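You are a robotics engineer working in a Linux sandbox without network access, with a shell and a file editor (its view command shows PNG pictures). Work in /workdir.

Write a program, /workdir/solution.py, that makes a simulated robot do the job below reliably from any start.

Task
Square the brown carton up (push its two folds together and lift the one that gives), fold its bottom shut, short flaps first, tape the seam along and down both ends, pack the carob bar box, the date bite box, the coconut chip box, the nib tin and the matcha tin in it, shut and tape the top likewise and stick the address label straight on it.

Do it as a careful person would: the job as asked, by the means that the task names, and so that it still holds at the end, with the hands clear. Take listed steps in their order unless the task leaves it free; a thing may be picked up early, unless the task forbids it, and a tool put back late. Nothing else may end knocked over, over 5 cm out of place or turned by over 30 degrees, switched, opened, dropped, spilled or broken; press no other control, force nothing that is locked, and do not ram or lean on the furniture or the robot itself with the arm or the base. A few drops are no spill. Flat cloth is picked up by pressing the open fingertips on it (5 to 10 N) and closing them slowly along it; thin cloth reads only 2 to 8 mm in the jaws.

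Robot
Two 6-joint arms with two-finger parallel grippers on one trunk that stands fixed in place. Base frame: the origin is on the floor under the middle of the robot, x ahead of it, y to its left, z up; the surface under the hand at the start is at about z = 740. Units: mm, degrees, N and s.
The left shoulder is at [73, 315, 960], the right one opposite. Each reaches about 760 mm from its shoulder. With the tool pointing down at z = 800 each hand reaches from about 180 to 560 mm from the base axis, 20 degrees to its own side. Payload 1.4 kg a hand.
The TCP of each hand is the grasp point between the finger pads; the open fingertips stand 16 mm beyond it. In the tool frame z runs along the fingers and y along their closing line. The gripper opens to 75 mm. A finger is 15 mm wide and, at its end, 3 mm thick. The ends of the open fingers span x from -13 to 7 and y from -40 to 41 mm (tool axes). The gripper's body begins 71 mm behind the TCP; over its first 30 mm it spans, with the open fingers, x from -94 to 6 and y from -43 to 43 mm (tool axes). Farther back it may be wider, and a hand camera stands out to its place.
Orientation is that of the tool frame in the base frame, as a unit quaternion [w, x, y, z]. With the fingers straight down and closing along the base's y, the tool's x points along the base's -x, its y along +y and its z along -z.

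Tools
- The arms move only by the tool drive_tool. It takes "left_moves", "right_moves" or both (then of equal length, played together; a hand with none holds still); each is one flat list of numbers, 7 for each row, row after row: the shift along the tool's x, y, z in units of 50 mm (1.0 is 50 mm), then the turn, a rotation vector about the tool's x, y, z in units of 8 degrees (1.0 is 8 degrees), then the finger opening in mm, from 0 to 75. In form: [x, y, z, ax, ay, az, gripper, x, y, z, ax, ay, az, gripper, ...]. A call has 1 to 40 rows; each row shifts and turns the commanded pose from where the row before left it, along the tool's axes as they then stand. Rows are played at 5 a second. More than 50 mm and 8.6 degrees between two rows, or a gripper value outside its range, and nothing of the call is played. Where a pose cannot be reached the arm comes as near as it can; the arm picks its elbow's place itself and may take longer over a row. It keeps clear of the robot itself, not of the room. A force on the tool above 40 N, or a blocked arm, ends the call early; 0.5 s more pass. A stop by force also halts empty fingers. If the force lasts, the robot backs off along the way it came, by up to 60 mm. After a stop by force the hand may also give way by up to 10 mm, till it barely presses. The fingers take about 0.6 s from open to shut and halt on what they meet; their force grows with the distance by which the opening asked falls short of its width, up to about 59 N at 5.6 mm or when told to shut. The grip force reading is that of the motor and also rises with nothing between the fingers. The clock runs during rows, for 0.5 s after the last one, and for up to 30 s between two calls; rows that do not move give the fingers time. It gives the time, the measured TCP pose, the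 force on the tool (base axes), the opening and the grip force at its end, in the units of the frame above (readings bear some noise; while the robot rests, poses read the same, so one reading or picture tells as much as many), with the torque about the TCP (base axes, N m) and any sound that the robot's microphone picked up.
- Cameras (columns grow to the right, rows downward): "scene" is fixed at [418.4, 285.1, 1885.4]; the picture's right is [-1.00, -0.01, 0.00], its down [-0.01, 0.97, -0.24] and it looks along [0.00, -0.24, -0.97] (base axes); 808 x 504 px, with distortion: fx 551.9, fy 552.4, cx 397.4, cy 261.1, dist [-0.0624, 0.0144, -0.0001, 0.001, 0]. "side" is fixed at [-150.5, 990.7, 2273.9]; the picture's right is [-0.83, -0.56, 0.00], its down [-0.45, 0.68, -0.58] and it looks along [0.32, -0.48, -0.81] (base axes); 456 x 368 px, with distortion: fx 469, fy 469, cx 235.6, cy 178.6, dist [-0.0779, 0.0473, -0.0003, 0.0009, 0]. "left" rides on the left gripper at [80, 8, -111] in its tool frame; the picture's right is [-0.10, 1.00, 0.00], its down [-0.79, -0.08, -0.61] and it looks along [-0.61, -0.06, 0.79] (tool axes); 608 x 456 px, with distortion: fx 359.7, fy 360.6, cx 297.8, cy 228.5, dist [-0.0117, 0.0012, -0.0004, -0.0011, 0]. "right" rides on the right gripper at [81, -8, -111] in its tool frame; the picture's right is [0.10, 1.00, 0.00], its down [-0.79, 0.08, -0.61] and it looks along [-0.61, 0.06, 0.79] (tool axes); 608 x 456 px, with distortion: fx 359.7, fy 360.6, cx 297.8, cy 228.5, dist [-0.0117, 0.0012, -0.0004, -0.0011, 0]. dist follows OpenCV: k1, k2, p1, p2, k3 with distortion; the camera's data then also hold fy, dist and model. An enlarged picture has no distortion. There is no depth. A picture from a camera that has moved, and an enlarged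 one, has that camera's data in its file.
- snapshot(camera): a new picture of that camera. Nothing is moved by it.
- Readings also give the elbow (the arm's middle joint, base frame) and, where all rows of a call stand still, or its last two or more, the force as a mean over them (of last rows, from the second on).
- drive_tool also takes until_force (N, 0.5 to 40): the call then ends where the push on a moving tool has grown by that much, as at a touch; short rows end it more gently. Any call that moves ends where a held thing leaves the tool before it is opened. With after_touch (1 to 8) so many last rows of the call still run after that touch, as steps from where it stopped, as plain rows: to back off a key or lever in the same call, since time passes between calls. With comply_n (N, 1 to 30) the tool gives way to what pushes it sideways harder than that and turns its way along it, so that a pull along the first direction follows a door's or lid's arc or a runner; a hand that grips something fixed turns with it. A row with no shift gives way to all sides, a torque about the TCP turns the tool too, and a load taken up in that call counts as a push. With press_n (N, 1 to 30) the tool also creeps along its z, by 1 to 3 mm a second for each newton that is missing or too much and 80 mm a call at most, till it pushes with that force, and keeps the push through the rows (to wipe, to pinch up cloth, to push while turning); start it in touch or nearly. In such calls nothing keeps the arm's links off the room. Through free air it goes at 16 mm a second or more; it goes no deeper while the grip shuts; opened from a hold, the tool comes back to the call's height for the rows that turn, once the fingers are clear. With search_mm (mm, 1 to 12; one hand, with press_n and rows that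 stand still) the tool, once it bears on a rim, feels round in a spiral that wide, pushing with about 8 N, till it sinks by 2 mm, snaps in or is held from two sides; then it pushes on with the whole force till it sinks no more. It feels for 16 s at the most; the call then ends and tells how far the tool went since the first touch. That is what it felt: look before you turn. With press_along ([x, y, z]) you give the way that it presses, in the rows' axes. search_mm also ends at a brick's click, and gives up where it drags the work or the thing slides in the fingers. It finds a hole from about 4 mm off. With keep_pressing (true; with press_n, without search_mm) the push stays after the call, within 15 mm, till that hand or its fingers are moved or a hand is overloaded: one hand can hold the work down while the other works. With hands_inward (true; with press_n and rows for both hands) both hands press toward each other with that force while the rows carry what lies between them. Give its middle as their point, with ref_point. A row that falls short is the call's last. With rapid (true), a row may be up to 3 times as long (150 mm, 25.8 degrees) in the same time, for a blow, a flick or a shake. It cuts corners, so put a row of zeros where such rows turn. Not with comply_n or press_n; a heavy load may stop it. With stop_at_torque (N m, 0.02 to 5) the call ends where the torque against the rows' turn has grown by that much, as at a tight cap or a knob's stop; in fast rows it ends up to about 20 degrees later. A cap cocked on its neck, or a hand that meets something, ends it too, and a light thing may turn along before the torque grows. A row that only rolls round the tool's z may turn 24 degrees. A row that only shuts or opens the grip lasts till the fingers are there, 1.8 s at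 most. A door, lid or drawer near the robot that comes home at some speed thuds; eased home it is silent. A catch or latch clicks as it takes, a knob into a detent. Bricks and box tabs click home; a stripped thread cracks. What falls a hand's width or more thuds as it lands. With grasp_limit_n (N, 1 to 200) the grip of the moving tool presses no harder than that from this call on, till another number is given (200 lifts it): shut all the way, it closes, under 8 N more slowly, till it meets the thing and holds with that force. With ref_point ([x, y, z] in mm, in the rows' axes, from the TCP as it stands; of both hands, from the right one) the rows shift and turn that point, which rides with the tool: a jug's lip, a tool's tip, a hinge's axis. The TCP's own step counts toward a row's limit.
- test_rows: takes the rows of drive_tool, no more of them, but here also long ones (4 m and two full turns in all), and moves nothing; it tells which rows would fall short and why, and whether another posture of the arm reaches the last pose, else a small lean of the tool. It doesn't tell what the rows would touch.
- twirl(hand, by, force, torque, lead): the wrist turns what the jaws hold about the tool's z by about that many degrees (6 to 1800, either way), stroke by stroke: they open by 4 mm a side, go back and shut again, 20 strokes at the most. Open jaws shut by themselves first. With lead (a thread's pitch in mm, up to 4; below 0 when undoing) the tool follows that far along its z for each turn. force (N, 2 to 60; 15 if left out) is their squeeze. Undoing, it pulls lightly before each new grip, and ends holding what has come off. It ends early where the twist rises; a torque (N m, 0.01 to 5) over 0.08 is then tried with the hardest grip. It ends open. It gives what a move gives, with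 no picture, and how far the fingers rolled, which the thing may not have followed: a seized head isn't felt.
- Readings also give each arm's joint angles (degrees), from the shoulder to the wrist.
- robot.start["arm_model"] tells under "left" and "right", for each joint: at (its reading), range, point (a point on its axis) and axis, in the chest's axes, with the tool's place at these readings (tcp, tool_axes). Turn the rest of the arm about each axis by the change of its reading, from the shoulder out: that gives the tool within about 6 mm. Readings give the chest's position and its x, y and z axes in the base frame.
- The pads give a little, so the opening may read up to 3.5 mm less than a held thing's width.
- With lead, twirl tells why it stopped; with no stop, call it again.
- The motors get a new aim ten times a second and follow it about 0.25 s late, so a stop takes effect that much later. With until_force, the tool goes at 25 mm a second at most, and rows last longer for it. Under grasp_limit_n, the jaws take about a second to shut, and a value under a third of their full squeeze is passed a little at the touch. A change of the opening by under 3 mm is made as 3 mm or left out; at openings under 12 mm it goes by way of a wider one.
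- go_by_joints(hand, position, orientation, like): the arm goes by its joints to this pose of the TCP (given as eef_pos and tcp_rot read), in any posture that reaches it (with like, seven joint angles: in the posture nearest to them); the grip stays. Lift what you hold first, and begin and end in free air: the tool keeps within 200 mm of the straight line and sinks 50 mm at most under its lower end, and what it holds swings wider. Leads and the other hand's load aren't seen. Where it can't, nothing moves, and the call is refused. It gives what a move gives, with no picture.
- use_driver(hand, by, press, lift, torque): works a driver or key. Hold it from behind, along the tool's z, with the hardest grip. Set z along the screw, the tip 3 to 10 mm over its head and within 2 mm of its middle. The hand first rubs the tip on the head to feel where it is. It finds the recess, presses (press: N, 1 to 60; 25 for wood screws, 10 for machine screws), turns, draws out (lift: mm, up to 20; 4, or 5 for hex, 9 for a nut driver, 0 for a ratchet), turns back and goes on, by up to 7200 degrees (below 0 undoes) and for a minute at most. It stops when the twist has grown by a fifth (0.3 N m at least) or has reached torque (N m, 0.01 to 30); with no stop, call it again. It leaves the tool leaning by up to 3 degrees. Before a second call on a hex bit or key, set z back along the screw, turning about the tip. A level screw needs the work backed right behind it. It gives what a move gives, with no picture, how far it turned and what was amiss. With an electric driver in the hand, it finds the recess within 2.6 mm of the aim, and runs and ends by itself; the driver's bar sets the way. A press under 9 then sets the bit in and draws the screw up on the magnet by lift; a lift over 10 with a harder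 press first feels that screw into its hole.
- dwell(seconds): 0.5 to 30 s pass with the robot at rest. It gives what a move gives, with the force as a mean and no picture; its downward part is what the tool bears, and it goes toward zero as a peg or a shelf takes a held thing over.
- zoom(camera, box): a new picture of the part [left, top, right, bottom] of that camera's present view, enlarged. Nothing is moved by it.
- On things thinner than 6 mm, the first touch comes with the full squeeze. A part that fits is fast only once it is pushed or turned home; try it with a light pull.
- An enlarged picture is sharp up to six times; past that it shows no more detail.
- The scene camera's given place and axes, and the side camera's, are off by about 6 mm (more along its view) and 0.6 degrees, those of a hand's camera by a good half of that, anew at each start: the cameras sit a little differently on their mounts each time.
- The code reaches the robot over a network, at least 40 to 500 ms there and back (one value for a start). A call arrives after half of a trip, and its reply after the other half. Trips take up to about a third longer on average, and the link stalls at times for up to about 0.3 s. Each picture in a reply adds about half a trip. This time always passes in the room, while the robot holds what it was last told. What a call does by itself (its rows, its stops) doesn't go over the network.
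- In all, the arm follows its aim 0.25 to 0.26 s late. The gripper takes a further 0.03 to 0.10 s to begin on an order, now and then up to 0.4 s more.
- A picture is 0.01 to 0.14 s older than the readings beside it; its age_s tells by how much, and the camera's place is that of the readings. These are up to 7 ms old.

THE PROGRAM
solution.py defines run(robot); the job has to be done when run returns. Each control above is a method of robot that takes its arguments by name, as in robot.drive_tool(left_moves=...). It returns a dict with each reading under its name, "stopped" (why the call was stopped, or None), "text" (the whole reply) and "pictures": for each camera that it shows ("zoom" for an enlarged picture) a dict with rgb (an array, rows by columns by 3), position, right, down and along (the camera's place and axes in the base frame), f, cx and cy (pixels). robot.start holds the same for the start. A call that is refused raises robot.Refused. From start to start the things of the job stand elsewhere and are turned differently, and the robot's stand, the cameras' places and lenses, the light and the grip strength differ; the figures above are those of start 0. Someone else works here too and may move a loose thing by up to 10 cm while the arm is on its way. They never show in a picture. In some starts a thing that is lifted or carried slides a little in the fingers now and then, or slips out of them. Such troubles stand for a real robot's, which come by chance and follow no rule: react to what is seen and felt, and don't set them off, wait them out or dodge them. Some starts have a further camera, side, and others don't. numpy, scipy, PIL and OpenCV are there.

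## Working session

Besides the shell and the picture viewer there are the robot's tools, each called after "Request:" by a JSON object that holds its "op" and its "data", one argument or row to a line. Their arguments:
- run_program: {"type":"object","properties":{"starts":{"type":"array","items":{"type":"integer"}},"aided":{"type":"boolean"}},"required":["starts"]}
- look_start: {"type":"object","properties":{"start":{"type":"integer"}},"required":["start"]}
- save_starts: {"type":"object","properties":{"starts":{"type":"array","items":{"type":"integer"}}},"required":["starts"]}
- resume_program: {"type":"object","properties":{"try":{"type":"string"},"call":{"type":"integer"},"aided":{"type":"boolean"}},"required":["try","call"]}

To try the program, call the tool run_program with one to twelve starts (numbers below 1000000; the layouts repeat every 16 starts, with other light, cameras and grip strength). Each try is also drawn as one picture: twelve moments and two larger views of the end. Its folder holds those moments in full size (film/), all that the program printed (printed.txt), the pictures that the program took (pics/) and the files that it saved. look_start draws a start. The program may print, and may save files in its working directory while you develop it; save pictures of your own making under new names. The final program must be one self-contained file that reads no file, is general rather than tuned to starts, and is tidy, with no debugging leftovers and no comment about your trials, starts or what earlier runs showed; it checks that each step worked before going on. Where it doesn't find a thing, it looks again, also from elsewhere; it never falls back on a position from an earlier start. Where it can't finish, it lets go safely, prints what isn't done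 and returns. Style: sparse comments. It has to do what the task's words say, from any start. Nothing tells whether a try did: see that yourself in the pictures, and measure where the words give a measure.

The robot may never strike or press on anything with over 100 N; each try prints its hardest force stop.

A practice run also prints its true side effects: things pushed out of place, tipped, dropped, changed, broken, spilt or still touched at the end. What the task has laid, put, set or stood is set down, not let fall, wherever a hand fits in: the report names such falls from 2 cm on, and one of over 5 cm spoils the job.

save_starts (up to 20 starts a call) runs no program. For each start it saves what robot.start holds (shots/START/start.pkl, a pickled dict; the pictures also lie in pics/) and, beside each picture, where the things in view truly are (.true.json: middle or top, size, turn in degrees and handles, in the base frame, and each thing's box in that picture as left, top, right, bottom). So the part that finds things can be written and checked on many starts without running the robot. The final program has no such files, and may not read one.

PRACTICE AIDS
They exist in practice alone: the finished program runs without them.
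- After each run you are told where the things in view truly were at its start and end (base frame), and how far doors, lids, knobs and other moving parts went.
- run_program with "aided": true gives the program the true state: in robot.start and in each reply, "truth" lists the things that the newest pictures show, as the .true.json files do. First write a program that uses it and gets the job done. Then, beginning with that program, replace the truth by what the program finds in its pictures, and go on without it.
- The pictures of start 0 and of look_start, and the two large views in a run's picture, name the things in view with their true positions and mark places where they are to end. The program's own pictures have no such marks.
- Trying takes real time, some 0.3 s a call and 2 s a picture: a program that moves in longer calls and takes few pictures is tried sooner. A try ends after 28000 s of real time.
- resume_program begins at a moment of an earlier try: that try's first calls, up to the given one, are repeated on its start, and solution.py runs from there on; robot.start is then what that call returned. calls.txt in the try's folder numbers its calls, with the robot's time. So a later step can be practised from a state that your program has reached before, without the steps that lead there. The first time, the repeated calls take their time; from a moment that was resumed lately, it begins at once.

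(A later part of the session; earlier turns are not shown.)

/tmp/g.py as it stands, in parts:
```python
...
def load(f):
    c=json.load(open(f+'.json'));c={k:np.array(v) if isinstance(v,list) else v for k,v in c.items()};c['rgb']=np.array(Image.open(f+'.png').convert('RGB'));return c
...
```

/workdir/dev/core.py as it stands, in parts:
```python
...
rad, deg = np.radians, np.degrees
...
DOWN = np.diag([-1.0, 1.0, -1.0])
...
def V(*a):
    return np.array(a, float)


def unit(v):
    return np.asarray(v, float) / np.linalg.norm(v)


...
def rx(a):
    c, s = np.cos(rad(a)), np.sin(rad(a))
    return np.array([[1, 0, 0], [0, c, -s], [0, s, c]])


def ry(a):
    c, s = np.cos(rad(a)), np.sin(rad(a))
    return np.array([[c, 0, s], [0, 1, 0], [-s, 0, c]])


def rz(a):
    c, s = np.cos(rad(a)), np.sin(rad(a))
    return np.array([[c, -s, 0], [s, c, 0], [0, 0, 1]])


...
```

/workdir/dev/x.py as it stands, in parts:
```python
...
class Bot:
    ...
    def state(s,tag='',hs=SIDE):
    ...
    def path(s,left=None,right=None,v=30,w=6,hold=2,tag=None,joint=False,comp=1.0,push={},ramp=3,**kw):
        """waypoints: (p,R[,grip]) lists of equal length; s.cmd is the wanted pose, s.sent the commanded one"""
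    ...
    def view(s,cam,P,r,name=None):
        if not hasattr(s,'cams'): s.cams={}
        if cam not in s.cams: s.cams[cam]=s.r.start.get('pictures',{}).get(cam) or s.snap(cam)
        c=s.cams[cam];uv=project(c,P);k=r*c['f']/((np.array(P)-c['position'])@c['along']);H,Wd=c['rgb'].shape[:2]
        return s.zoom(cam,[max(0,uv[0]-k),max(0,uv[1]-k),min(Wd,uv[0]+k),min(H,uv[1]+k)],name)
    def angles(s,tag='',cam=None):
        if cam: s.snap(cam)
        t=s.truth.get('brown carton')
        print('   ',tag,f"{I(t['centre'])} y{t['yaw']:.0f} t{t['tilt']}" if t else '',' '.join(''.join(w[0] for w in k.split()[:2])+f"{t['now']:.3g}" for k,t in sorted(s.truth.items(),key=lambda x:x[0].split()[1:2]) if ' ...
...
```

View /workdir/pics/m.png

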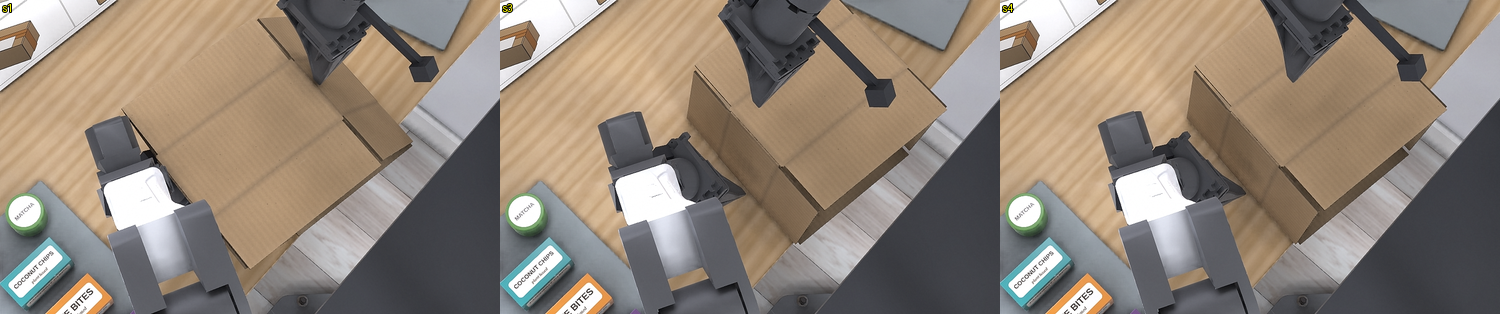

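```bash
cd /workdir; ls; ls runs; cat dev/core.py; cat dev/x.py; cat solution.py
```

```text
dev
mont.py
p.sh
pics
runs
shots
solution.py
start0
top.py
002_start3
003_start3
004_start3
005_start3
006_start3
007_start9
008_start9
009_start9
010_start9
011_start9
012_start9
013_start9
import numpy as np
import cv2
from scipy.spatial.transform import Rotation as Rot

rad, deg = np.radians, np.degrees
UP = np.array([0.0, 0.0, 1.0])
DOWN = np.diag([-1.0, 1.0, -1.0])
SIDE = {"left": 1, "right": -1}
LOW = np.array([-148, -88, 2, -88, 2, -118.0])
HIGH = np.array([173, 118, 175, 88, 178, 118.0])


def V(*a):
    return np.array(a, float)


def unit(v):
    return np.asarray(v, float) / np.linalg.norm(v)


def turn(axis, angle):
    return Rot.from_rotvec(unit(axis) * rad(angle)).as_matrix()


def rx(a):
    c, s = np.cos(rad(a)), np.sin(rad(a))
    return np.array([[1, 0, 0], [0, c, -s], [0, s, c]])


def ry(a):
    c, s = np.cos(rad(a)), np.sin(rad(a))
    return np.array([[c, 0, s], [0, 1, 0], [-s, 0, c]])


def rz(a):
    c, s = np.cos(rad(a)), np.sin(rad(a))
    return np.array([[c, -s, 0], [s, c, 0], [0, 0, 1]])


def rotvec(R):
    return deg(Rot.from_matrix(R).as_rotvec())


def from_rotvec(v):
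    return Rot.from_rotvec(rad(v)).as_matrix()


def wrap(a, period=360.0):
    return (a + period / 2) % period - period / 2


def tool(z, x):
    """Tool axes with the fingers along z and the camera's side towards x."""
    z = unit(z)
    x = unit(np.asarray(x, float) - z * (z @ x))
    return np.column_stack([x, np.cross(z, x), z])


def ik(hand, p, R):
    """Joint angles for a TCP pose and their least margin to a limit, in degrees."""
    s = SIDE[hand]
    w = p - R @ V(44, 0, 166.3) - V(60, 300 * s, 960)
    yaw = deg(np.arctan2(w[1], w[0]))
    N = rz(-yaw) @ R @ DOWN
    b = deg(np.arcsin(np.clip(-N[1, 2], -1, 1)))
    pitch = deg(np.arctan2(N[0, 2], N[2, 2]))
    c = deg(np.arctan2(N[1, 0], N[1, 1]))
    r = np.hypot(w[0], w[1]) - 20 + 74 * np.sin(rad(pitch))
    h = w[2] + 74 * np.cos(rad(pitch))
    d = np.hypot(r, h)
    dd = np.clip(d, 20, 516.2)
    bend = deg(np.arccos((dd * dd - 264 ** 2 - 252.24 ** 2) / (2 * 264 * 252.24)))
    q2 = deg(np.arctan2(r, h) - np.arccos((dd * dd + 264 ** 2 - 252.24 ** 2) / (2 * 264 * dd)))
    q3 = bend + 13.76
    q = V(-s * yaw, q2, q3, wrap(pitch + 180 - q2 - q3), 90 + s * b, s * c)
    return q, min(np.min(q - LOW), np.min(HIGH - q), (512 - d) / 1.5)


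def links(hand, q):
    """Shoulder, elbow, wrist pitch, wrist centre, TCP and tool axes for joint angles."""
    s = SIDE[hand]
    Z = rz(-s * q[0])
    a = V(60, 300 * s, 960) + Z @ V(20, 0, 0)
    b = a + Z @ ry(q[1]) @ V(0, 0, 264)
    c = b + Z @ ry(q[1] + q[2] - 90) @ V(245, 0, 60)
    P = Z @ ry(q[1] + q[2] + q[3] - 180)
    w = c + P @ V(0, 0, -74)
    R = P @ rx(s * (q[4] - 90)) @ rz(s * q[5]) @ DOWN
    return a, b, c, w, w + R @ V(44, 0, 166.3), R


def project(c, P):
    d = np.asarray(P, float) - c["position"]
    z = np.maximum(d @ c["along"], 1e-3)
    x, y = d @ c["right"] / z, d @ c["down"] / z
    if c.get("dist") is not None:
        k1, k2, p1, p2, k3 = c["dist"]
        r = np.minimum(x * x + y * y, 2.5)
        g = 1 + k1 * r + k2 * r * r + k3 * r ** 3
        x, y = x * g + 2 * p1 * x * y + p2 * (r + 2 * x * x), y * g + p1 * (r + 2 * y * y) + 2 * p2 * x * y
    return np.stack([c["cx"] + c["f"] * x, c["cy"] + c.get("fy", c["f"]) * y], -1)


def rays(c, uv):
    uv = np.asarray(uv, float)
    n = np.stack([(uv[..., 0] - c["cx"]) / c["f"], (uv[..., 1] - c["cy"]) / c.get("fy", c["f"])], -1)
    if c.get("dist") is not None:
        n = cv2.undistortPoints(n.reshape(-1, 1, 2), np.eye(3), np.asarray(c["dist"], float)).reshape(n.shape)
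    return n[..., :1] * c["right"] + n[..., 1:] * c["down"] + c["along"]


def on_plane(c, uv, z):
    d = rays(c, uv)
    return c["position"] + d * ((z - c["position"][2]) / d[..., 2:])


def jacobian(hand, q):
    """TCP velocity (m) and spin for one radian of each joint."""
    p, R = links(hand, q)[4:]
    J = np.zeros((6, 6))
    for i in range(6):
        p1, R1 = links(hand, q + 0.01 * np.eye(6)[i])[4:]
        D = R1 @ R.T
        J[:, i] = np.r_[(p1 - p) / 1000, D[2, 1], D[0, 2], D[1, 0]] / rad(0.01)
    return J
"""experiment harness"""
import sys, pickle, os, re
sys.path.insert(0,'/workdir/dev')
from core import *
from PIL import Image
np.set_printoptions(precision=1,suppress=True,linewidth=200)
def I(v): return ','.join(str(int(round(x))) for x in v)
class Bot:
    calls=-1
    def __init__(s,robot):
        s.r=robot; s.truth={}; s.cmd={}; s.n=0; s.take(robot.start)
        s.grip={h:float(np.clip(robot.start[h+'_gripper_width'],0,75)) for h in SIDE}
        for h in SIDE:
            s.cmd[h]=s.pose(h)
            if robot.start[h+'_finger_force']>8: s.grip[h]=0
        s.sent=dict(s.cmd);s.dir={h:np.zeros(6) for h in SIDE};s.mem={}
        if robot.start['time_s']>0:
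            import glob
            key=s.key()
            for f in sorted(glob.glob('/workdir/runs/*/state.pkl'))[::-1][:60]:
                with open(f,'rb') as fh:
                    got=None
                    try:
                        while 1:
                            k,v=pickle.load(fh)
                            if k==key: got=v
                    except EOFError: pass
                if got: s.cmd,s.sent,s.dir,s.grip,s.calls,s.mem=got;print('resumed at',s.calls);break
            else: print('NO STATE')
    def key(s): return (s.last['time_s'],tuple(s.last['left_eef_pos']),tuple(s.last['right_eef_pos']))
    def save(s):
        with open('state.pkl','ab') as f: pickle.dump((s.key(),(s.cmd,s.sent,s.dir,s.grip,s.calls,s.mem)),f)
    def take(s,r):
        s.calls+=1
        if 'left_eef_pos' in r: s.last=r
        for t in r.get('truth') or []: s.truth[t['name'].replace('brown carton ','')]=dict(t,seen=s.calls)
        return r
    def pose(s,h):
        q=s.last[h+'_tcp_rot']
        return np.array(s.last[h+'_eef_pos']),Rot.from_quat([q[1],q[2],q[3],q[0]]).as_matrix()
    def force(s,h): return np.array(s.last.get(h+'_mean force',s.last[h+'_wrist_force']))
    def state(s,tag='',hs=SIDE):
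        o=f"[{tag}] #{s.calls}"
        for h in hs:
            p,R=s.pose(h);c,C=s.cmd[h]
            o+=f" | {h[0]} {I(p)} e{I(p-c)} r{np.linalg.norm(rotvec(R@C.T)):.0f} F{I(s.force(h))} w{s.last[h+'_gripper_width']:.0f}"
        if s.last.get('stopped'): o+=' STOP '+('touch' if 'as was asked' in s.last['stopped'] else s.last['stopped'][:150])
        for l in s.last['text'].split('\n'):
            if not l.startswith(('left_','right_','chest','time_s','left joints','right joints','truth','stopped')): o+=' ## '+l[:200]
        print(o)
    def path(s,left=None,right=None,v=30,w=6,hold=2,tag=None,joint=False,comp=1.0,push={},ramp=3,**kw):
        """waypoints: (p,R[,grip]) lists of equal length; s.cmd is the wanted pose, s.sent the commanded one"""
        W={h:x for h,x in (('left',left),('right',right)) if x}
        n=max(len(x) for x in W.values())
        cur={h:s.cmd[h] for h in W}; g=dict(s.grip); seq=[]
        for i in range(n):
            k=1;T={}
            for h in W:
                x=W[h][min(i,len(W[h])-1)]
                p=cur[h][0] if x[0] is None else np.array(x[0],float);R=cur[h][1] if x[1] is None else x[1]
                if len(x)>2: g[h]=x[2]
                T[h]=(p,R,rotvec(cur[h][1].T@R))
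                k=max(k,int(np.ceil(np.linalg.norm(p-cur[h][0])/v-1e-6)),int(np.ceil(np.linalg.norm(T[h][2])/w-1e-6)))
            for j in range(1,k+1):
                row={}
                for h in W:
                    p0,R0=cur[h];p,R,rv=T[h]
                    if joint:
                        q0=ik(h,p0,R0)[0];row[h]=(*links(h,q0+(ik(h,p,R)[0]-q0)*j/k)[4:],g[h])
                    else: row[h]=(p0+(p-p0)*j/k,R0@from_rotvec(rv*j/k),g[h])
                seq.append(row)
            for h in W: cur[h]=T[h][:2]
        seq+=[seq[-1]]*hold
        for h in W:
            m=[ik(h,*x[h][:2])[1] for x in seq]
            if min(m)<0: x=seq[int(np.argmin(m))][h];print('  !! reach',h,round(min(m),1),x[0],ik(h,*x[:2])[0])
        sent=dict(s.sent);d=dict(s.dir);q0={h:ik(h,*s.cmd[h])[0] for h in W};rows=[]
        w0=dict(s.mem.setdefault('push',{h:np.zeros(6) for h in SIDE}))
        for h,x in push.items(): s.mem['push'][h]=np.r_[x,np.zeros(6)][:6]
        for i,row in enumerate(seq):
            to={};k=1
            for h in W:
                q=ik(h,*row[h][:2])[0];d[h]=np.clip(d[h]+(q-q0[h])/0.12,-1,1);q0[h]=q
                f=V(.27,.95+.003*(np.hypot(*(links(h,q)[3][:2]-V(60,300*SIDE[h])))-330),.87,.72,.6,.55)
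                wr=w0[h]+(s.mem['push'][h]-w0[h])*min(1,(i+1)/min(ramp,len(seq)))
                ff=deg(jacobian(h,q).T@wr/V(78,80,80,28,11,10)) if wr.any() else 0
                to[h]=links(h,np.clip(q+ff+comp*f*d[h],LOW+.5,HIGH-.5))[4:]
                k=max(k,int(np.linalg.norm(to[h][0]-sent[h][0])/49)+1,int(np.linalg.norm(rotvec(sent[h][1].T@to[h][1]))/8.4)+1)
            for j in range(k):
                o={}
                for h in W:
                    dp=(to[h][0]-sent[h][0])/(k-j);rv=rotvec(sent[h][1].T@to[h][1])/(k-j)
                    r=list(sent[h][1].T@dp/50)+list(rv/8)+[row[h][2]]
                    new=(sent[h][0]+dp,sent[h][1]@from_rotvec(rv))
                    o[h]=(np.round(r,7),sent[h],new,row[h][:2],d[h]);sent[h]=new
                rows.append(o)
        ok=True
        for a in range(0,len(rows),40):
            part=rows[a:a+40]
            r=s.take(s.r.drive_tool(**{h+'_moves':[float(x) for o in part for x in o[h][0]] for h in W},**kw))
            m=re.search(r'in row (\d+)',r['stopped'] or '');k=min(int(m.group(1)),len(part))-1 if m else -1
            for h in W:
                row,s0,s1,want,dd=part[k][h];s.sent[h]=s1;s.cmd[h]=want;s.dir[h]=dd;s.grip[h]=row[6]
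                if r['stopped'] or 'press_n' in kw or 'comply_n' in kw:
                    p,R=s.pose(h);e=s1[0]-s0[0]
                    if r['stopped'] and e@e>1e-6 and 'on the row' in r['stopped']: s.sent[h]=(s0[0]+e*((p-s0[0])@e)/(e@e),s1[1])
                    else: s.sent[h]=(p,R)
                    s.cmd[h]=(p,want[1])
            s.save()
            if r['stopped'] or 'out of reach' in r['text']: ok=False;break
        if tag or not ok: s.state(tag or 'stopped',W)
        return ok
    def go(s,h,p=None,R=None,g=None,**kw):
        return s.path(**{h:[(p,R) if g is None else (p,R,g)]},**kw)
    def shift(s,h,d,**kw): return s.go(h,s.cmd[h][0]+np.array(d,float),**kw)
    def joints(s,h,p,R):
        q=Rot.from_matrix(R).as_quat()
        s.take(s.r.go_by_joints(hand=h,position=[float(x) for x in p],orientation=[float(q[3]),*map(float,q[:3])]))
        s.cmd[h]=s.sent[h]=(np.array(p,float),R);s.dir[h]=np.zeros(6);s.save()
    def dwell(s,t): s.take(s.r.dwell(seconds=t));s.save()
    def keep(s,p,name):
        if name:
            Image.fromarray(p['rgb']).save(name+'.png');pickle.dump((p,dict(s.truth),{k:v for k,v in s.last.items() if k not in('pictures','truth')}),open(name+'.pkl','wb'))
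        return p
    def snap(s,cam,name=None):
        return s.keep(s.take(s.r.snapshot(camera=cam))['pictures'][cam],name)
    def zoom(s,cam,box,name=None):
        return s.keep(s.take(s.r.zoom(camera=cam,box=[int(x) for x in box]))['pictures']['zoom'],name)
    def view(s,cam,P,r,name=None):
        if not hasattr(s,'cams'): s.cams={}
        if cam not in s.cams: s.cams[cam]=s.r.start.get('pictures',{}).get(cam) or s.snap(cam)
        c=s.cams[cam];uv=project(c,P);k=r*c['f']/((np.array(P)-c['position'])@c['along']);H,Wd=c['rgb'].shape[:2]
        return s.zoom(cam,[max(0,uv[0]-k),max(0,uv[1]-k),min(Wd,uv[0]+k),min(H,uv[1]+k)],name)
    def angles(s,tag='',cam=None):
        if cam: s.snap(cam)
        t=s.truth.get('brown carton')
        print('   ',tag,f"{I(t['centre'])} y{t['yaw']:.0f} t{t['tilt']}" if t else '',' '.join(''.join(w[0] for w in k.split()[:2])+f"{t['now']:.3g}" for k,t in sorted(s.truth.items(),key=lambda x:x[0].split()[1:2]) if 'now' in t and t.get('seen',0)>=s.calls-3))
def look_at(cam,target,hand='right',up=(1,0,0)):
    """tool pose that puts the hand camera at cam looking at target"""
    al=V(-.61,0,.79);a=unit(np.array(target,float)-cam)
    A=tool(a,-np.array(up,float));B=tool(al,V(1,0,0))
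    R=A@B.T
    return np.array(cam,float)-R@V(80,0,-111),R
def aim(hand,target,dirn,dist,xs,off=8):
    """tool pose whose camera sees target along dirn, off degrees from tool z; best roll among xs"""
    best=None
    for x in xs:
        R=tool(dirn,np.array(x,float))@ry(off)
        p=np.array(target,float)-unit(dirn)*dist-R@V(80,0,-111)
        m=ik(hand,p,R)[1]
        if best is None or m>best[0]: best=(m,p,R)
    return best
import sys;sys.path.insert(0,'/workdir/dev')
from x import *
def run(robot):
    b=Bot(robot)
    C=rz(-9);pl,RL=b.pose('left');pr,RR=b.pose('right')
    RL=b.cmd['left'][1];RR=b.cmd['right'][1]
    arc=lambda t:C@V(0,-150*np.cos(rad(t)),150*np.sin(rad(t)))
    c=pr-arc(17.4)
    for k,(t0,t1,H) in enumerate([(18,30,8),(30,60,4),(60,90,3),(90,100,3)]):
        F=lambda t:H*unit(V(0,220+150*np.cos(rad(t)),-150*np.sin(rad(t))))
        b.path(left=[(pl,RL)],right=[(c+arc(t),RR) for t in np.arange(t0+3,t1+1,3)],push={'left':C@V(0,-H*.5,-3),'right':C@F(t1)},ramp=4,tag=f't{t1}')
        b.view('scene',V(380,-50,800),220,f's{k}');b.angles()
    b.go('right',c+arc(100)+C@V(0,-60,10),v=6,push={'right':V(0,0,0)},tag='rel');b.angles(cam='scene')
    b.dwell(10);b.view('scene',V(380,-50,800),220,f's4');b.angles()
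```

```bash
cd /workdir; cat runs/012_start9/calls.txt | cut -c1-150 | head -30; cat runs/012_start9/printed.txt | cut -c1-220; ls runs/012_start9 runs/013_start9; cat runs/013_start9/calls.txt | cut -c1-150 | head -30; cat mont.py p.sh; python3 -c "
import pickle
f=open('runs/012_start9/state.pkl','rb')
try:
  while 1: k,v=pickle.load(f);print(k,v[4])
except EOFError: pass
f=open('runs/013_start9/state.pkl','rb')
k,v=pickle.load(f);print(k,v[4])
"
```

```text
1 4.2 s drive_tool
2 7.8 s drive_tool
3 9.6 s drive_tool
4 12.8 s drive_tool
5 12.8 s snapshot
6 15.0 s drive_tool
7 15.1 s snapshot
8 17.4 s drive_tool
9 17.5 s snapshot
10 20.5 s drive_tool
11 20.5 s snapshot
[push] #4 | l 397,86,760 e-14,-7,3 r3 F2,28,4 w0 | r 339,-268,761 e-14,11,6 r4 F-6,-27,-1 w0
     387,-20,742 y-100 t0 fb0 lb0 bb0 ft0 lt0 bt0 lw2.6 bw177
[z8] #6 | r 336,-268,766 e-17,10,3 r4 F-4,-27,-3 w0
     384,-20,742 y-100 t0 fb0 lb0 bb0 rb-0 ft0 lt0 bt0 lw4.6 bw175 rw4.6
[z18] #8 | r 336,-267,777 e-17,11,4 r4 F-5,-26,-1 w0
     382,-20,742 y-99 t0 fb0 lb0 bb0 rb-0 ft0 lt0 bt0 lw8.9 bw171 rw8.9
[z35] #10 | r 337,-263,799 e-17,12,9 r4 F-5,-24,1 w0
     382,-20,742 y-99 t0 fb0 lb0 bb0 rb-0 lt0 lw17.4 bw163 rw17.4
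runs/012_start9:
calls.txt
film
film.png
l0.pkl
l0.png
pics
printed.txt
r0_18.pkl
r0_18.png
r0_35.pkl
r0_35.png
r0_8.pkl
r0_8.png
solution.py
state.pkl

runs/013_start9:
calls.txt
film
film.png
pics
printed.txt
s0.pkl
s0.png
s1.pkl
s1.png
s2.pkl
s2.png
s3.pkl
s3.png
s4.pkl
s4.png
solution.py
state.pkl
1 4.2 s drive_tool
2 7.8 s drive_tool
3 9.6 s drive_tool
4 12.8 s drive_tool
5 12.8 s snapshot
6 15.0 s drive_tool
7 15.1 s snapshot
8 17.4 s drive_tool
9 17.5 s snapshot
10 20.5 s drive_tool
11 22.3 s drive_tool
12 22.3 s snapshot
13 22.4 s zoom
14 25.6 s drive_tool
15 25.7 s zoom
16 28.9 s drive_tool
17 29.0 s zoom
18 30.8 s drive_tool
19 30.9 s zoom
20 34.0 s drive_tool
21 34.1 s snapshot
22 44.7 s dwell
23 44.8 s zoom
import sys,glob,os
from PIL import Image,ImageDraw
# mont.py cols width names...   (names relative to the newest run unless they hold a slash)
run=os.environ.get('RUN') or sorted(glob.glob('/workdir/runs/*'))[-1]
cols,w=int(sys.argv[1]),int(sys.argv[2]);fs=[]
for n in sys.argv[3:]:
    fs+=sorted(glob.glob(n if '/' in n else f'{run}/{n}.png'))
ims=[Image.open(f).convert('RGB') for f in fs]
ims=[i.resize((w,round(i.height*w/i.width)),Image.LANCZOS) for i in ims]
h=max(i.height for i in ims);rows=-(-len(ims)//cols)
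W=Image.new('RGB',(cols*w,rows*h))
for k,(i,f) in enumerate(zip(ims,fs)):
    W.paste(i,((k%cols)*w,(k//cols)*h));ImageDraw.Draw(W).text(((k%cols)*w+3,(k//cols)*h+2),os.path.basename(f)[:-4],fill=(255,255,0),stroke_width=1,stroke_fill=(0,0,0))
W.save('/workdir/pics/m.png');print(run,W.size)
cat $(ls -d /workdir/runs/* | tail -1)/printed.txt | cut -c1-${1:-330}
(4.2, (412.4, 105.9, 923.4), (350.7, -292.0, 923.4)) 1
(7.8, (408.2, 104.6, 757.0), (345.3, -289.2, 755.4)) 2
(9.6, (406.1, 95.7, 758.5), (354.7, -275.1, 759.1)) 3
(12.8, (397.3, 86.0, 759.8), (338.8, -268.2, 760.9)) 4
(15.0, (394.9, 85.3, 760.0), (335.7, -268.3, 766.1)) 6
(17.4, (392.9, 85.2, 759.7), (335.8, -267.4, 777.2)) 8
(20.5, (392.8, 85.1, 759.7), (336.7, -262.6, 799.1)) 10
(22.3, (392.5, 83.5, 760.0), (346.4, -215.7, 874.6)) 1
```

Request:
{"op": "look_start", "data": {
  "start": 9
}}

```text
time_s: 0.0
left_eef_pos: [284.7, 566.6, 956.3]
left_tcp_rot: [0.002, -0.005, 1.0, 0.008]
left_wrist_force: [-0.3, -0.3, 0.3]
left_ft_torque: [0.02, 0.04, 0.04]
left_gripper_width: 75.0
left_finger_force: 0.1
left_joint angles: [-44.6, 23.0, 0.0, 82.2, 74.0, 90.4, -44.2]
left_elbow: [148.0, 386.0, 1203.1]
right_eef_pos: [266.2, -55.6, 955.9]
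right_tcp_rot: [0.002, -0.007, 1.0, 0.0]
right_wrist_force: [0.0, 0.0, -0.3]
right_ft_torque: [0.02, 0.0, 0.0]
right_gripper_width: 75.0
right_finger_force: 0.0
right_joint angles: [44.5, 17.1, 0.0, 90.2, 72.4, 90.1, 43.6]
right_elbow: [130.0, -231.0, 1211.9]
chest position: [0.0, 0.1, 959.9]
chest axes: [[1.0, 0.0, 0.0], [0.0, 1.0, 0.0], [0.0, 0.0, 1.0]]
pictures: runs/014_start9/pics/000_scene.png, runs/014_start9/pics/000_right.png, runs/014_start9/pics/000_left.png, runs/014_start9/pics/000_side.png
```

View /workdir/runs/014_start9/pics/000_scene.png

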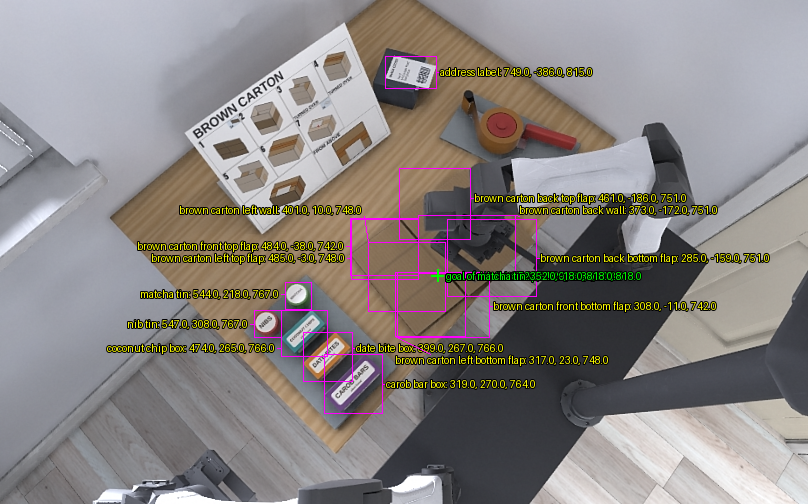

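```bash
cd /workdir; cat runs/012_start9/solution.py; RUN=runs/013_start9 python3 mont.py 3 530 s0 s1 s2 s3 s4; cat runs/013_start9/printed.txt | cut -c1-200
```

```text
import sys;sys.path.insert(0,'/workdir/dev')
from x import *
def run(robot):
    b=Bot(robot)
    C=rz(-9);o=V(396,-24,740)
    P=lambda x,y,z:o+C@V(x,y,z)
    for k,(al,ar,h,H) in enumerate([(30,-5,'right',33),(8,25,'left',30)]):
        RL=C@rx(-al)@ry(-10)@DOWN;RR=C@rx(ar)@ry(-10)@DOWN
        tl=lambda p:p-RL@V(0,0,16);tr=lambda p:p-RR@V(0,0,16)
        if k==0:b.path(left=[(tl(P(0,125,170)),RL,0)],right=[(tr(P(0,-275,170)),RR,0)],joint=True)
        b.path(left=[(tl(P(0,120,30)),RL,0),(tl(P(0,120,-4)),RL,0)],right=[(tr(P(0,-270,30)),RR,0),(tr(P(0,-270,-4)),RR,0)],v=15)
        pl=tl(P(0,110,0));pl[2]=b.pose('left')[0][2];pr=tr(P(0,-260,0));pr[2]=b.pose('right')[0][2]+4*k
        b.path(left=[(pl,RL)],right=[(pr,RR)],v=4,push={'left':C@V(0,-4,-4),'right':C@V(0,4,-1+k)})
        b.path(left=[(pl,RL)],right=[(pr,RR)],hold=12,ramp=10,push={'left':C@V(0,-H,-8+6*k),'right':C@V(0,H,-2*k)},tag='push')
        b.snap('left',f'l{k}');b.angles()
        p=b.cmd[h][0]
        for z in (8,18,35):
            b.go(h,p+C@V(0,-SIDE[h]*z*z/300,z),v=2,tag=f'z{z}');b.snap('right',f'r{k}_{z}');b.angles()
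        if b.truth['left wall']['now']>6: break
        b.go(h,p+V(0,0,3),v=5)
        b.path(left=[(pl+C@V(0,12,3),RL)],right=[(pr+C@V(0,-12,3),RR)],hold=8,ramp=8,push={'left':V(0,0,0),'right':V(0,0,0)})
        b.snap('scene');t=b.truth.get('brown carton')
        if t and t['seen']==b.calls: C=rz(t['yaw']+90);o=V(*t['centre'][:2],740)
runs/013_start9 (1590, 666)
NO STATE
[t30] #1 | l 392,84,760 e0,-2,0 r0 F7,28,5 w0 | r 346,-216,875 e8,34,46 r14 F-7,-23,15 w0
     365,-104,754 y-94 t6 lb0 bb0.1 fb1.3 rb-0.1 lt14.1 bt0.1 ft0 rt-0.1 lw118 bw62 rw118
[t60] #4 | l 354,9,793 e-39,-76,33 r21 F0,8,0 w0 | r 352,-150,922 e5,45,38 r23 F-3,-10,-2 w0
     353,-133,801 y-99 t4 lb0 bb0.1 fb1.3 rb-0.1 lt3.7 bt0.1 ft0.7 rt-0.1 lw135 bw45 rw135
[t90] #6 | l 344,-2,795 e-49,-87,35 r23 F-3,2,2 w0 | r 367,-65,993 e8,56,89 r31 F-6,-3,-3 w0
     348,-140,742 y-98 t0 lb0 bb0.3 fb0.9 rb-0.1 lt1.3 bt-0.9 ft1.2 rt-0.1 lw85.6 bw94.4 rw135
[t100] #8 | l 344,-2,795 e-49,-87,35 r23 F-3,1,2 w0 | r 370,-44,1003 e7,54,101 r31 F-5,-4,-5 w0
     348,-140,742 y-98 t0 lb0 bb0.3 fb0.9 lt1.3 bt-0.9 ft1.2 lw85.6 bw94.4
[rel] #10 | r 368,-108,979 e14,46,67 r30 F6,3,2 w0
     348,-140,742 y-98 t0 lb0 bb0.3 fb0.9 lt1.3 bt-0.9 ft1.2 lw85.6 bw94.4
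     348,-140,742 y-98 t0 lb0 bb0.3 fb0.9 lt1.3 bt-0.9 ft1.2 lw85.6 bw94.4
```

View /workdir/pics/m.png

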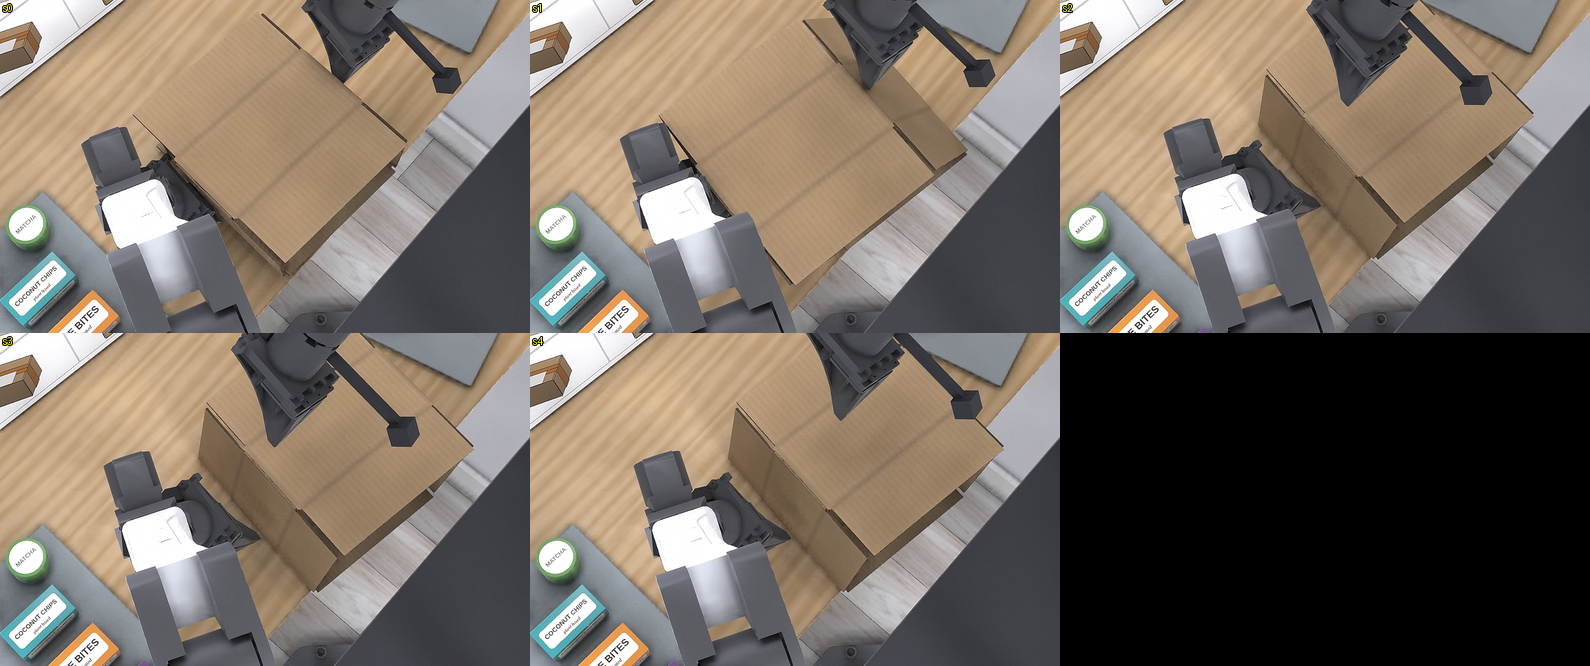

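```bash
cd /workdir; python3 - <<'E'
s=open('dev/x.py').read()
a=s.index("            key=s.key()");b=s.index("    def key(s)")
s=s[:a]+'''            flat=lambda k:np.r_[k[0],k[1],k[2]]
            key=flat(s.key());best=(1e9,None)
            for f in sorted(glob.glob('/workdir/runs/*/state.pkl'))[::-1][:80]:
                with open(f,'rb') as fh:
                    try:
                        while 1:
                            k,v=pickle.load(fh);e=np.abs(flat(k)-key).sum()
                            if e<best[0]-1e-6: best=(e,v)
                    except EOFError: pass
            if best[0]<6: s.cmd,s.sent,s.dir,s.grip,s.calls,s.mem=best[1]
            print('resumed at',s.calls,'err',round(best[0],2))
            assert best[0]<6
'''+s[b:]
open('dev/x.py','w').write(s)
E
cat > solution.py <<'E'
import sys;sys.path.insert(0,'/workdir/dev')
from x import *
def run(robot):
    b=Bot(robot)
    C=rz(-9);pl,RL=b.cmd['left'];pr,RR=b.cmd['right']
    arc=lambda t:C@V(0,-150*np.cos(rad(t)),150*np.sin(rad(t)))
    c=b.pose('right')[0]+RR@V(0,0,16)-arc(17.4)
    def pose(t,back=0):
        d=deg(np.arctan2(150*np.sin(rad(t)),220+150*np.cos(rad(t))))
        R=C@rx(-max(5,d-8))@ry(-10)@DOWN
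        return (c+arc(t)+R@V(0,0,min(20,(t-17)*.7)-16)+C@V(0,-back,0),R)
    F=lambda t,H:H*C@unit(V(0,220+150*np.cos(rad(t)),-150*np.sin(rad(t))))
    t0=18
    for k,(t1,H) in enumerate([(24,10),(40,4),(70,2),(90,2),(110,2),(125,2)]):
        b.path(left=[(pl,RL)],right=[pose(t) for t in np.arange(t0+3,t1+1,3)],push={'left':C@V(0,-H*.7,-5),'right':F(t1,H)},ramp=3,tag=f't{t1}')
        b.view('scene',V(380,-50,800),220,f's{k}');b.angles();t0=t1
        if t1>=70:
            t0=t1-55
            b.path(right=[pose(t) for t in np.arange(t1,t0,-5)],push={'right':V(0,0,0)});b.angles('rel','scene')
E
```

```text
(no output)
```

Request:
{"op": "resume_program", "data": {
  "try": "012_start9",
  "call": 10,
  "aided": true
}}

```text
start 9: the program ran to its end; ended at 60 s after 21 calls; force stops 1, the hardest at 40 N; side effects: parcel right is still touched; picture: runs/015_start9/film.png
truly, at the start (base frame, mm): brown carton middle [396.0, -24.0, 742.0], turned -99.0 degrees; carob bar box middle [319.0, 270.0, 764.0], turned -92.0 degrees; brown carton inside top [352.0, -18.0, 818.0], turned -99.0 degrees; date bite box middle [399.0, 267.0, 766.0], turned -92.0 degrees; coconut chip box middle [474.0, 265.0, 766.0], turned -92.0 degrees; nib tin middle [547.0, 308.0, 767.0], turned -92.0 degrees; matcha tin middle [544.0, 218.0, 767.0], turned -92.0 degrees; address label middle [749.0, -386.0, 815.0], turned -64.0 degrees; brown carton front bottom flap middle [308.0, -11.0, 742.0], turned to 0.0 degrees (shut 90.0, open 0.0); brown carton left bottom flap middle [317.0, 23.0, 748.0], turned to 0.0 degrees (shut 90.0, open 0.0); brown carton back bottom flap middle [285.0, -159.0, 751.0], turned to 0.0 degrees (shut 90.0, open 0.0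); brown carton left wall middle [401.0, 10.0, 748.0], turned to 2.0 degrees (shut 90.0, open 0.0); brown carton back wall middle [373.0, -172.0, 751.0], turned to 178.0 degrees (shut 90.0, open 0.0); brown carton front top flap middle [484.0, -38.0, 742.0], turned to 0.0 degrees (shut 90.0, open 0.0); brown carton left top flap middle [485.0, -3.0, 748.0], turned to 0.0 degrees (shut 90.0, open 0.0); brown carton back top flap middle [461.0, -186.0, 751.0], turned to 0.0 degrees (shut 90.0, open 0.0)
truly, at the end (base frame, mm): brown carton middle [386.0, -34.0, 742.0], turned -106.0 degrees; carob bar box middle [319.0, 270.0, 764.0], turned -92.0 degrees; date bite box middle [399.0, 267.0, 766.0], turned -92.0 degrees; coconut chip box middle [474.0, 265.0, 766.0], turned -92.0 degrees; nib tin middle [547.0, 308.0, 767.0], turned -92.0 degrees; matcha tin middle [544.0, 218.0, 767.0], turned -92.0 degrees; address label middle [749.0, -386.0, 815.0], turned -64.0 degrees; brown carton right wall middle [355.0, -141.0, 819.0], turned to 90.4 degrees (shut 90.0, open 0.0); brown carton left wall middle [417.0, 74.0, 819.0], turned to 90.4 degrees (shut 90.0, open 0.0); brown carton right bottom flap middle [273.0, -117.0, 819.0], turned to 0.0 degrees (shut 90.0, open 0.0); brown carton left bottom flap middle [335.0, 97.0, 819.0], turned to 1.3 degrees (shut 90.0, open 0.0); brown carton right top flap middle [436.0, -164.0, 819.0], turned to 0.0 degrees (shut 90.0, open 0.0); brown carton left top flap middle [498.0, 50.0, 819.0], turned to 1.3 degrees (shut 90.0, open 0.0); brown carton back wall middle [386.0, -33.0, 895.0], turned to 89.6 degrees (shut 90.0, open 0.0); snack board middle [429.0, 266.0, 744.0], turned -92.0 degrees; brown carton back bottom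 flap middle [301.0, -8.0, 896.0], turned to -0.3 degrees (shut 90.0, open 0.0)
truly, parts that move: brown carton front bottom flap turns from 90 (shut) to 0 (open) degrees: 0 at the start, 0 to 1.3 on the way, 1.3 at the end; brown carton left bottom flap turns from 90 (shut) to 0 (open) degrees: 0 at the start, 0 to 1.3 on the way, 1.3 at the end; brown carton back bottom flap turns from 90 (shut) to 0 (open) degrees: 0 at the start, -0.3 to 0 on the way, -0.3 at the end; brown carton left wall turns from 90 (shut) to 0 (open) degrees: 2 at the start, 2 to 135 on the way, 90.4 at the end; brown carton back wall turns from 90 (shut) to 0 (open) degrees: 178 at the start, 45 to 178 on the way, 89.6 at the end; brown carton front top flap turns from 90 (shut) to 0 (open) degrees: 0 at the start, 0 to 0 on the way, 0 at the end; brown carton left top flap turns from 90 (shut) to 0 (open) degrees: 0 at the start, 0 to 2.8 on the way, 1.3 at the end; brown carton back top flap turns from 90 (shut) to 0 (open) degrees: 0 at the start, -0.6 to 0 on the way, -0.6 at the end
resumed at 10 err 0.6
[t24] #11 | l 397,95,758 e-15,2,1 r4 F0,5,4 w0 | r 337,-256,820 e-1,1,10 r1 F2,-9,3 w0
     384,-18,742 y-100 t0 lb0 rb-0 bb0 fb0 lt0 lw26.2 rw26.2 bw154
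[t40] #14 | l 399,98,758 e-13,5,1 r4 F0,2,4 w0 | r 336,-246,833 e-7,-8,0 r3 F-5,-8,1 w0
     384,-16,742 y-100 t0 lb0 rb-0 bb0 fb0 lt0 lw31.9 rw31.9 bw148
[t70] #16 | l 399,99,758 e-13,6,1 r4 F-2,2,4 w0 | r 346,-193,884 e-8,-18,8 r5 F-5,-8,3 w0
     385,-18,742 y-100 t0 lb0 rb-0 bb0 fb0 lt0 lw60.5 rw60.5 bw120
    rel 384,-16,742 y-100 t0 lb0 rb-0 bb0 fb0 lt0 lw19.3 rw19.3 bw161
[t90] #20 | l 399,98,758 e-13,5,1 r4 F-2,2,4 w0 | r 355,-142,902 e-7,-17,17 r4 F-5,-8,6 w0
     385,-18,743 y-100 t1 lb0 rb-0 bb0 fb0 lt0 bt0 lw82 rw82 bw98.1
    rel 384,-16,742 y-100 t0 lb0 rb-0 bb0 fb0 lt0 bt0 lw32.5 rw32.5 bw148
  !! reach right -2.9 [370.1 -74.4 876. ] [ 42.7  54.4  54.5  90.9 117.3  53.7]
[t110] #24 | l 403,101,758 e-8,8,1 r5 F0,3,3 w0 | r 378,-78,875 e8,-4,-1 r2 F-11,-14,1 w0
     390,-68,755 y-97 t7 lb0 rb-0 bb0 fb0 lt2.8 bt-0.6 lw135 rw135 bw45
  !! reach right -2.9 [370.1 -74.4 876. ] [ 42.7  54.4  54.5  90.9 117.3  53.7]
    rel 377,-72,742 y-99 t0 lb0 rb-0 bb0 lt1.3 bt-0.6 lw92.7 rw92.7 bw87.3
  !! reach right -17.4 [375.2 -42.4 859.5] [ 45.5  71.5  26.5 105.4 117.7  57.3]
[t125] #28 | l 418,126,758 e0,0,0 r11 F0,3,2 w0 | r 423,-67,865 e0,0,0 r10 F6,6,3 w0 STOP stopped in row 23 (right hand): the force on the tool passed its limit at 40 N (the readings are from after the stop); the commanded pose is now the m ## right hand out of reach, approached as far as the arm can: row 22 (row 22: the arm would meet the other arm; short by 9.0 mm and 1.0 degrees) ## stops so far: 1, the hardest at 40 N
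     432,-43,755 y-91 t7 lb0 rb-0 bb0 fb1.3 lt1.3 bt-0.6 lw135 rw135 bw45
  !! reach right -21.9 [399.4 -53.7 861.3] [ 42.7  77.   15.2 109.9 118.8  54.3]
    rel 386,-34,742 y-106 t0 lb1.3 rb0 bb-0.3 fb1.3 lt1.3 bt-0.6 lw90.4 rw90.4 bw89.6
```

```bash
cd /workdir; ls runs/007_start9 runs/005_start3 runs/006_start3 runs/004_start3 pics | tr '\n' ' '; RUN=runs/007_start9 python3 mont.py 4 400 'c*'; python3 -c "
import json,glob
for t in json.load(open(glob.glob('shots/9/pics/*scene*.true.json')[0])):
    if 'gun' in t['name'] or 'label' in t['name'] or 'board' in t['name']: print(t)
"
```

```text
pics: m.png m0.png m1.png m2.png m3.png top.png z0.png z1.png  runs/004_start3: calls.txt film film.png g0.pkl g0.png g1.pkl g1.png g2.pkl g2.png pics printed.txt solution.py v0.pkl v0.png v1.pkl v1.png v2.pkl v2.png v3.pkl v3.png v4.pkl v4.png z1.pkl z1.png z2.pkl z2.png z3.pkl z3.png  runs/005_start3: calls.txt film film.png pics printed.txt solution.py v0.pkl v0.png v1.pkl v1.png z0.pkl z0.png z1.pkl z1.png  runs/006_start3: calls.txt film film.png g0.pkl g0.png g1.pkl g1.png g2.pkl g2.png pics printed.txt s0.pkl s0.png s1.pkl s1.png s2.pkl s2.png s3.pkl s3.png s4.pkl s4.png s5.pkl s5.png s6.pkl s6.png s7.pkl s7.png s8.pkl s8.png s9.pkl s9.png solution.py  runs/007_start9: c0left.pkl c0left.png c0right.pkl c0right.png c10left.pkl c10left.png c10right.pkl c10right.png c11left.pkl c11left.png c11right.pkl c11right.png c12left.pkl c12left.png c12right.pkl c12right.png c13left.pkl c13left.png c13right.pkl c13right.png c1left.pkl c1left.png c1right.pkl c1right.png c2left.pkl c2left.png c2right.pkl c2right.png c3left.pkl c3left.png c3right.pkl c3right.png c4left.pkl c4left.png c4right.pkl c4right.png c5left.pkl c5left.png c5right.pkl c5right.png c6left.pkl c6left.png c6right.pkl c6right.png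 c7left.pkl c7left.png c7right.pkl c7right.png c8left.pkl c8left.png c8right.pkl c8right.png c9left.pkl c9left.png c9right.pkl c9right.png calls.txt film film.png log.pkl pics printed.txt solution.py runs/007_start9 (1600, 2100)Traceback (most recent call last):
  File "<string>", line 4, in <module>
    if 'gun' in t['name'] or 'label' in t['name'] or 'board' in t['name']: print(t)
                ~^^^^^^^^
TypeError: string indices must be integers, not 'str'
```

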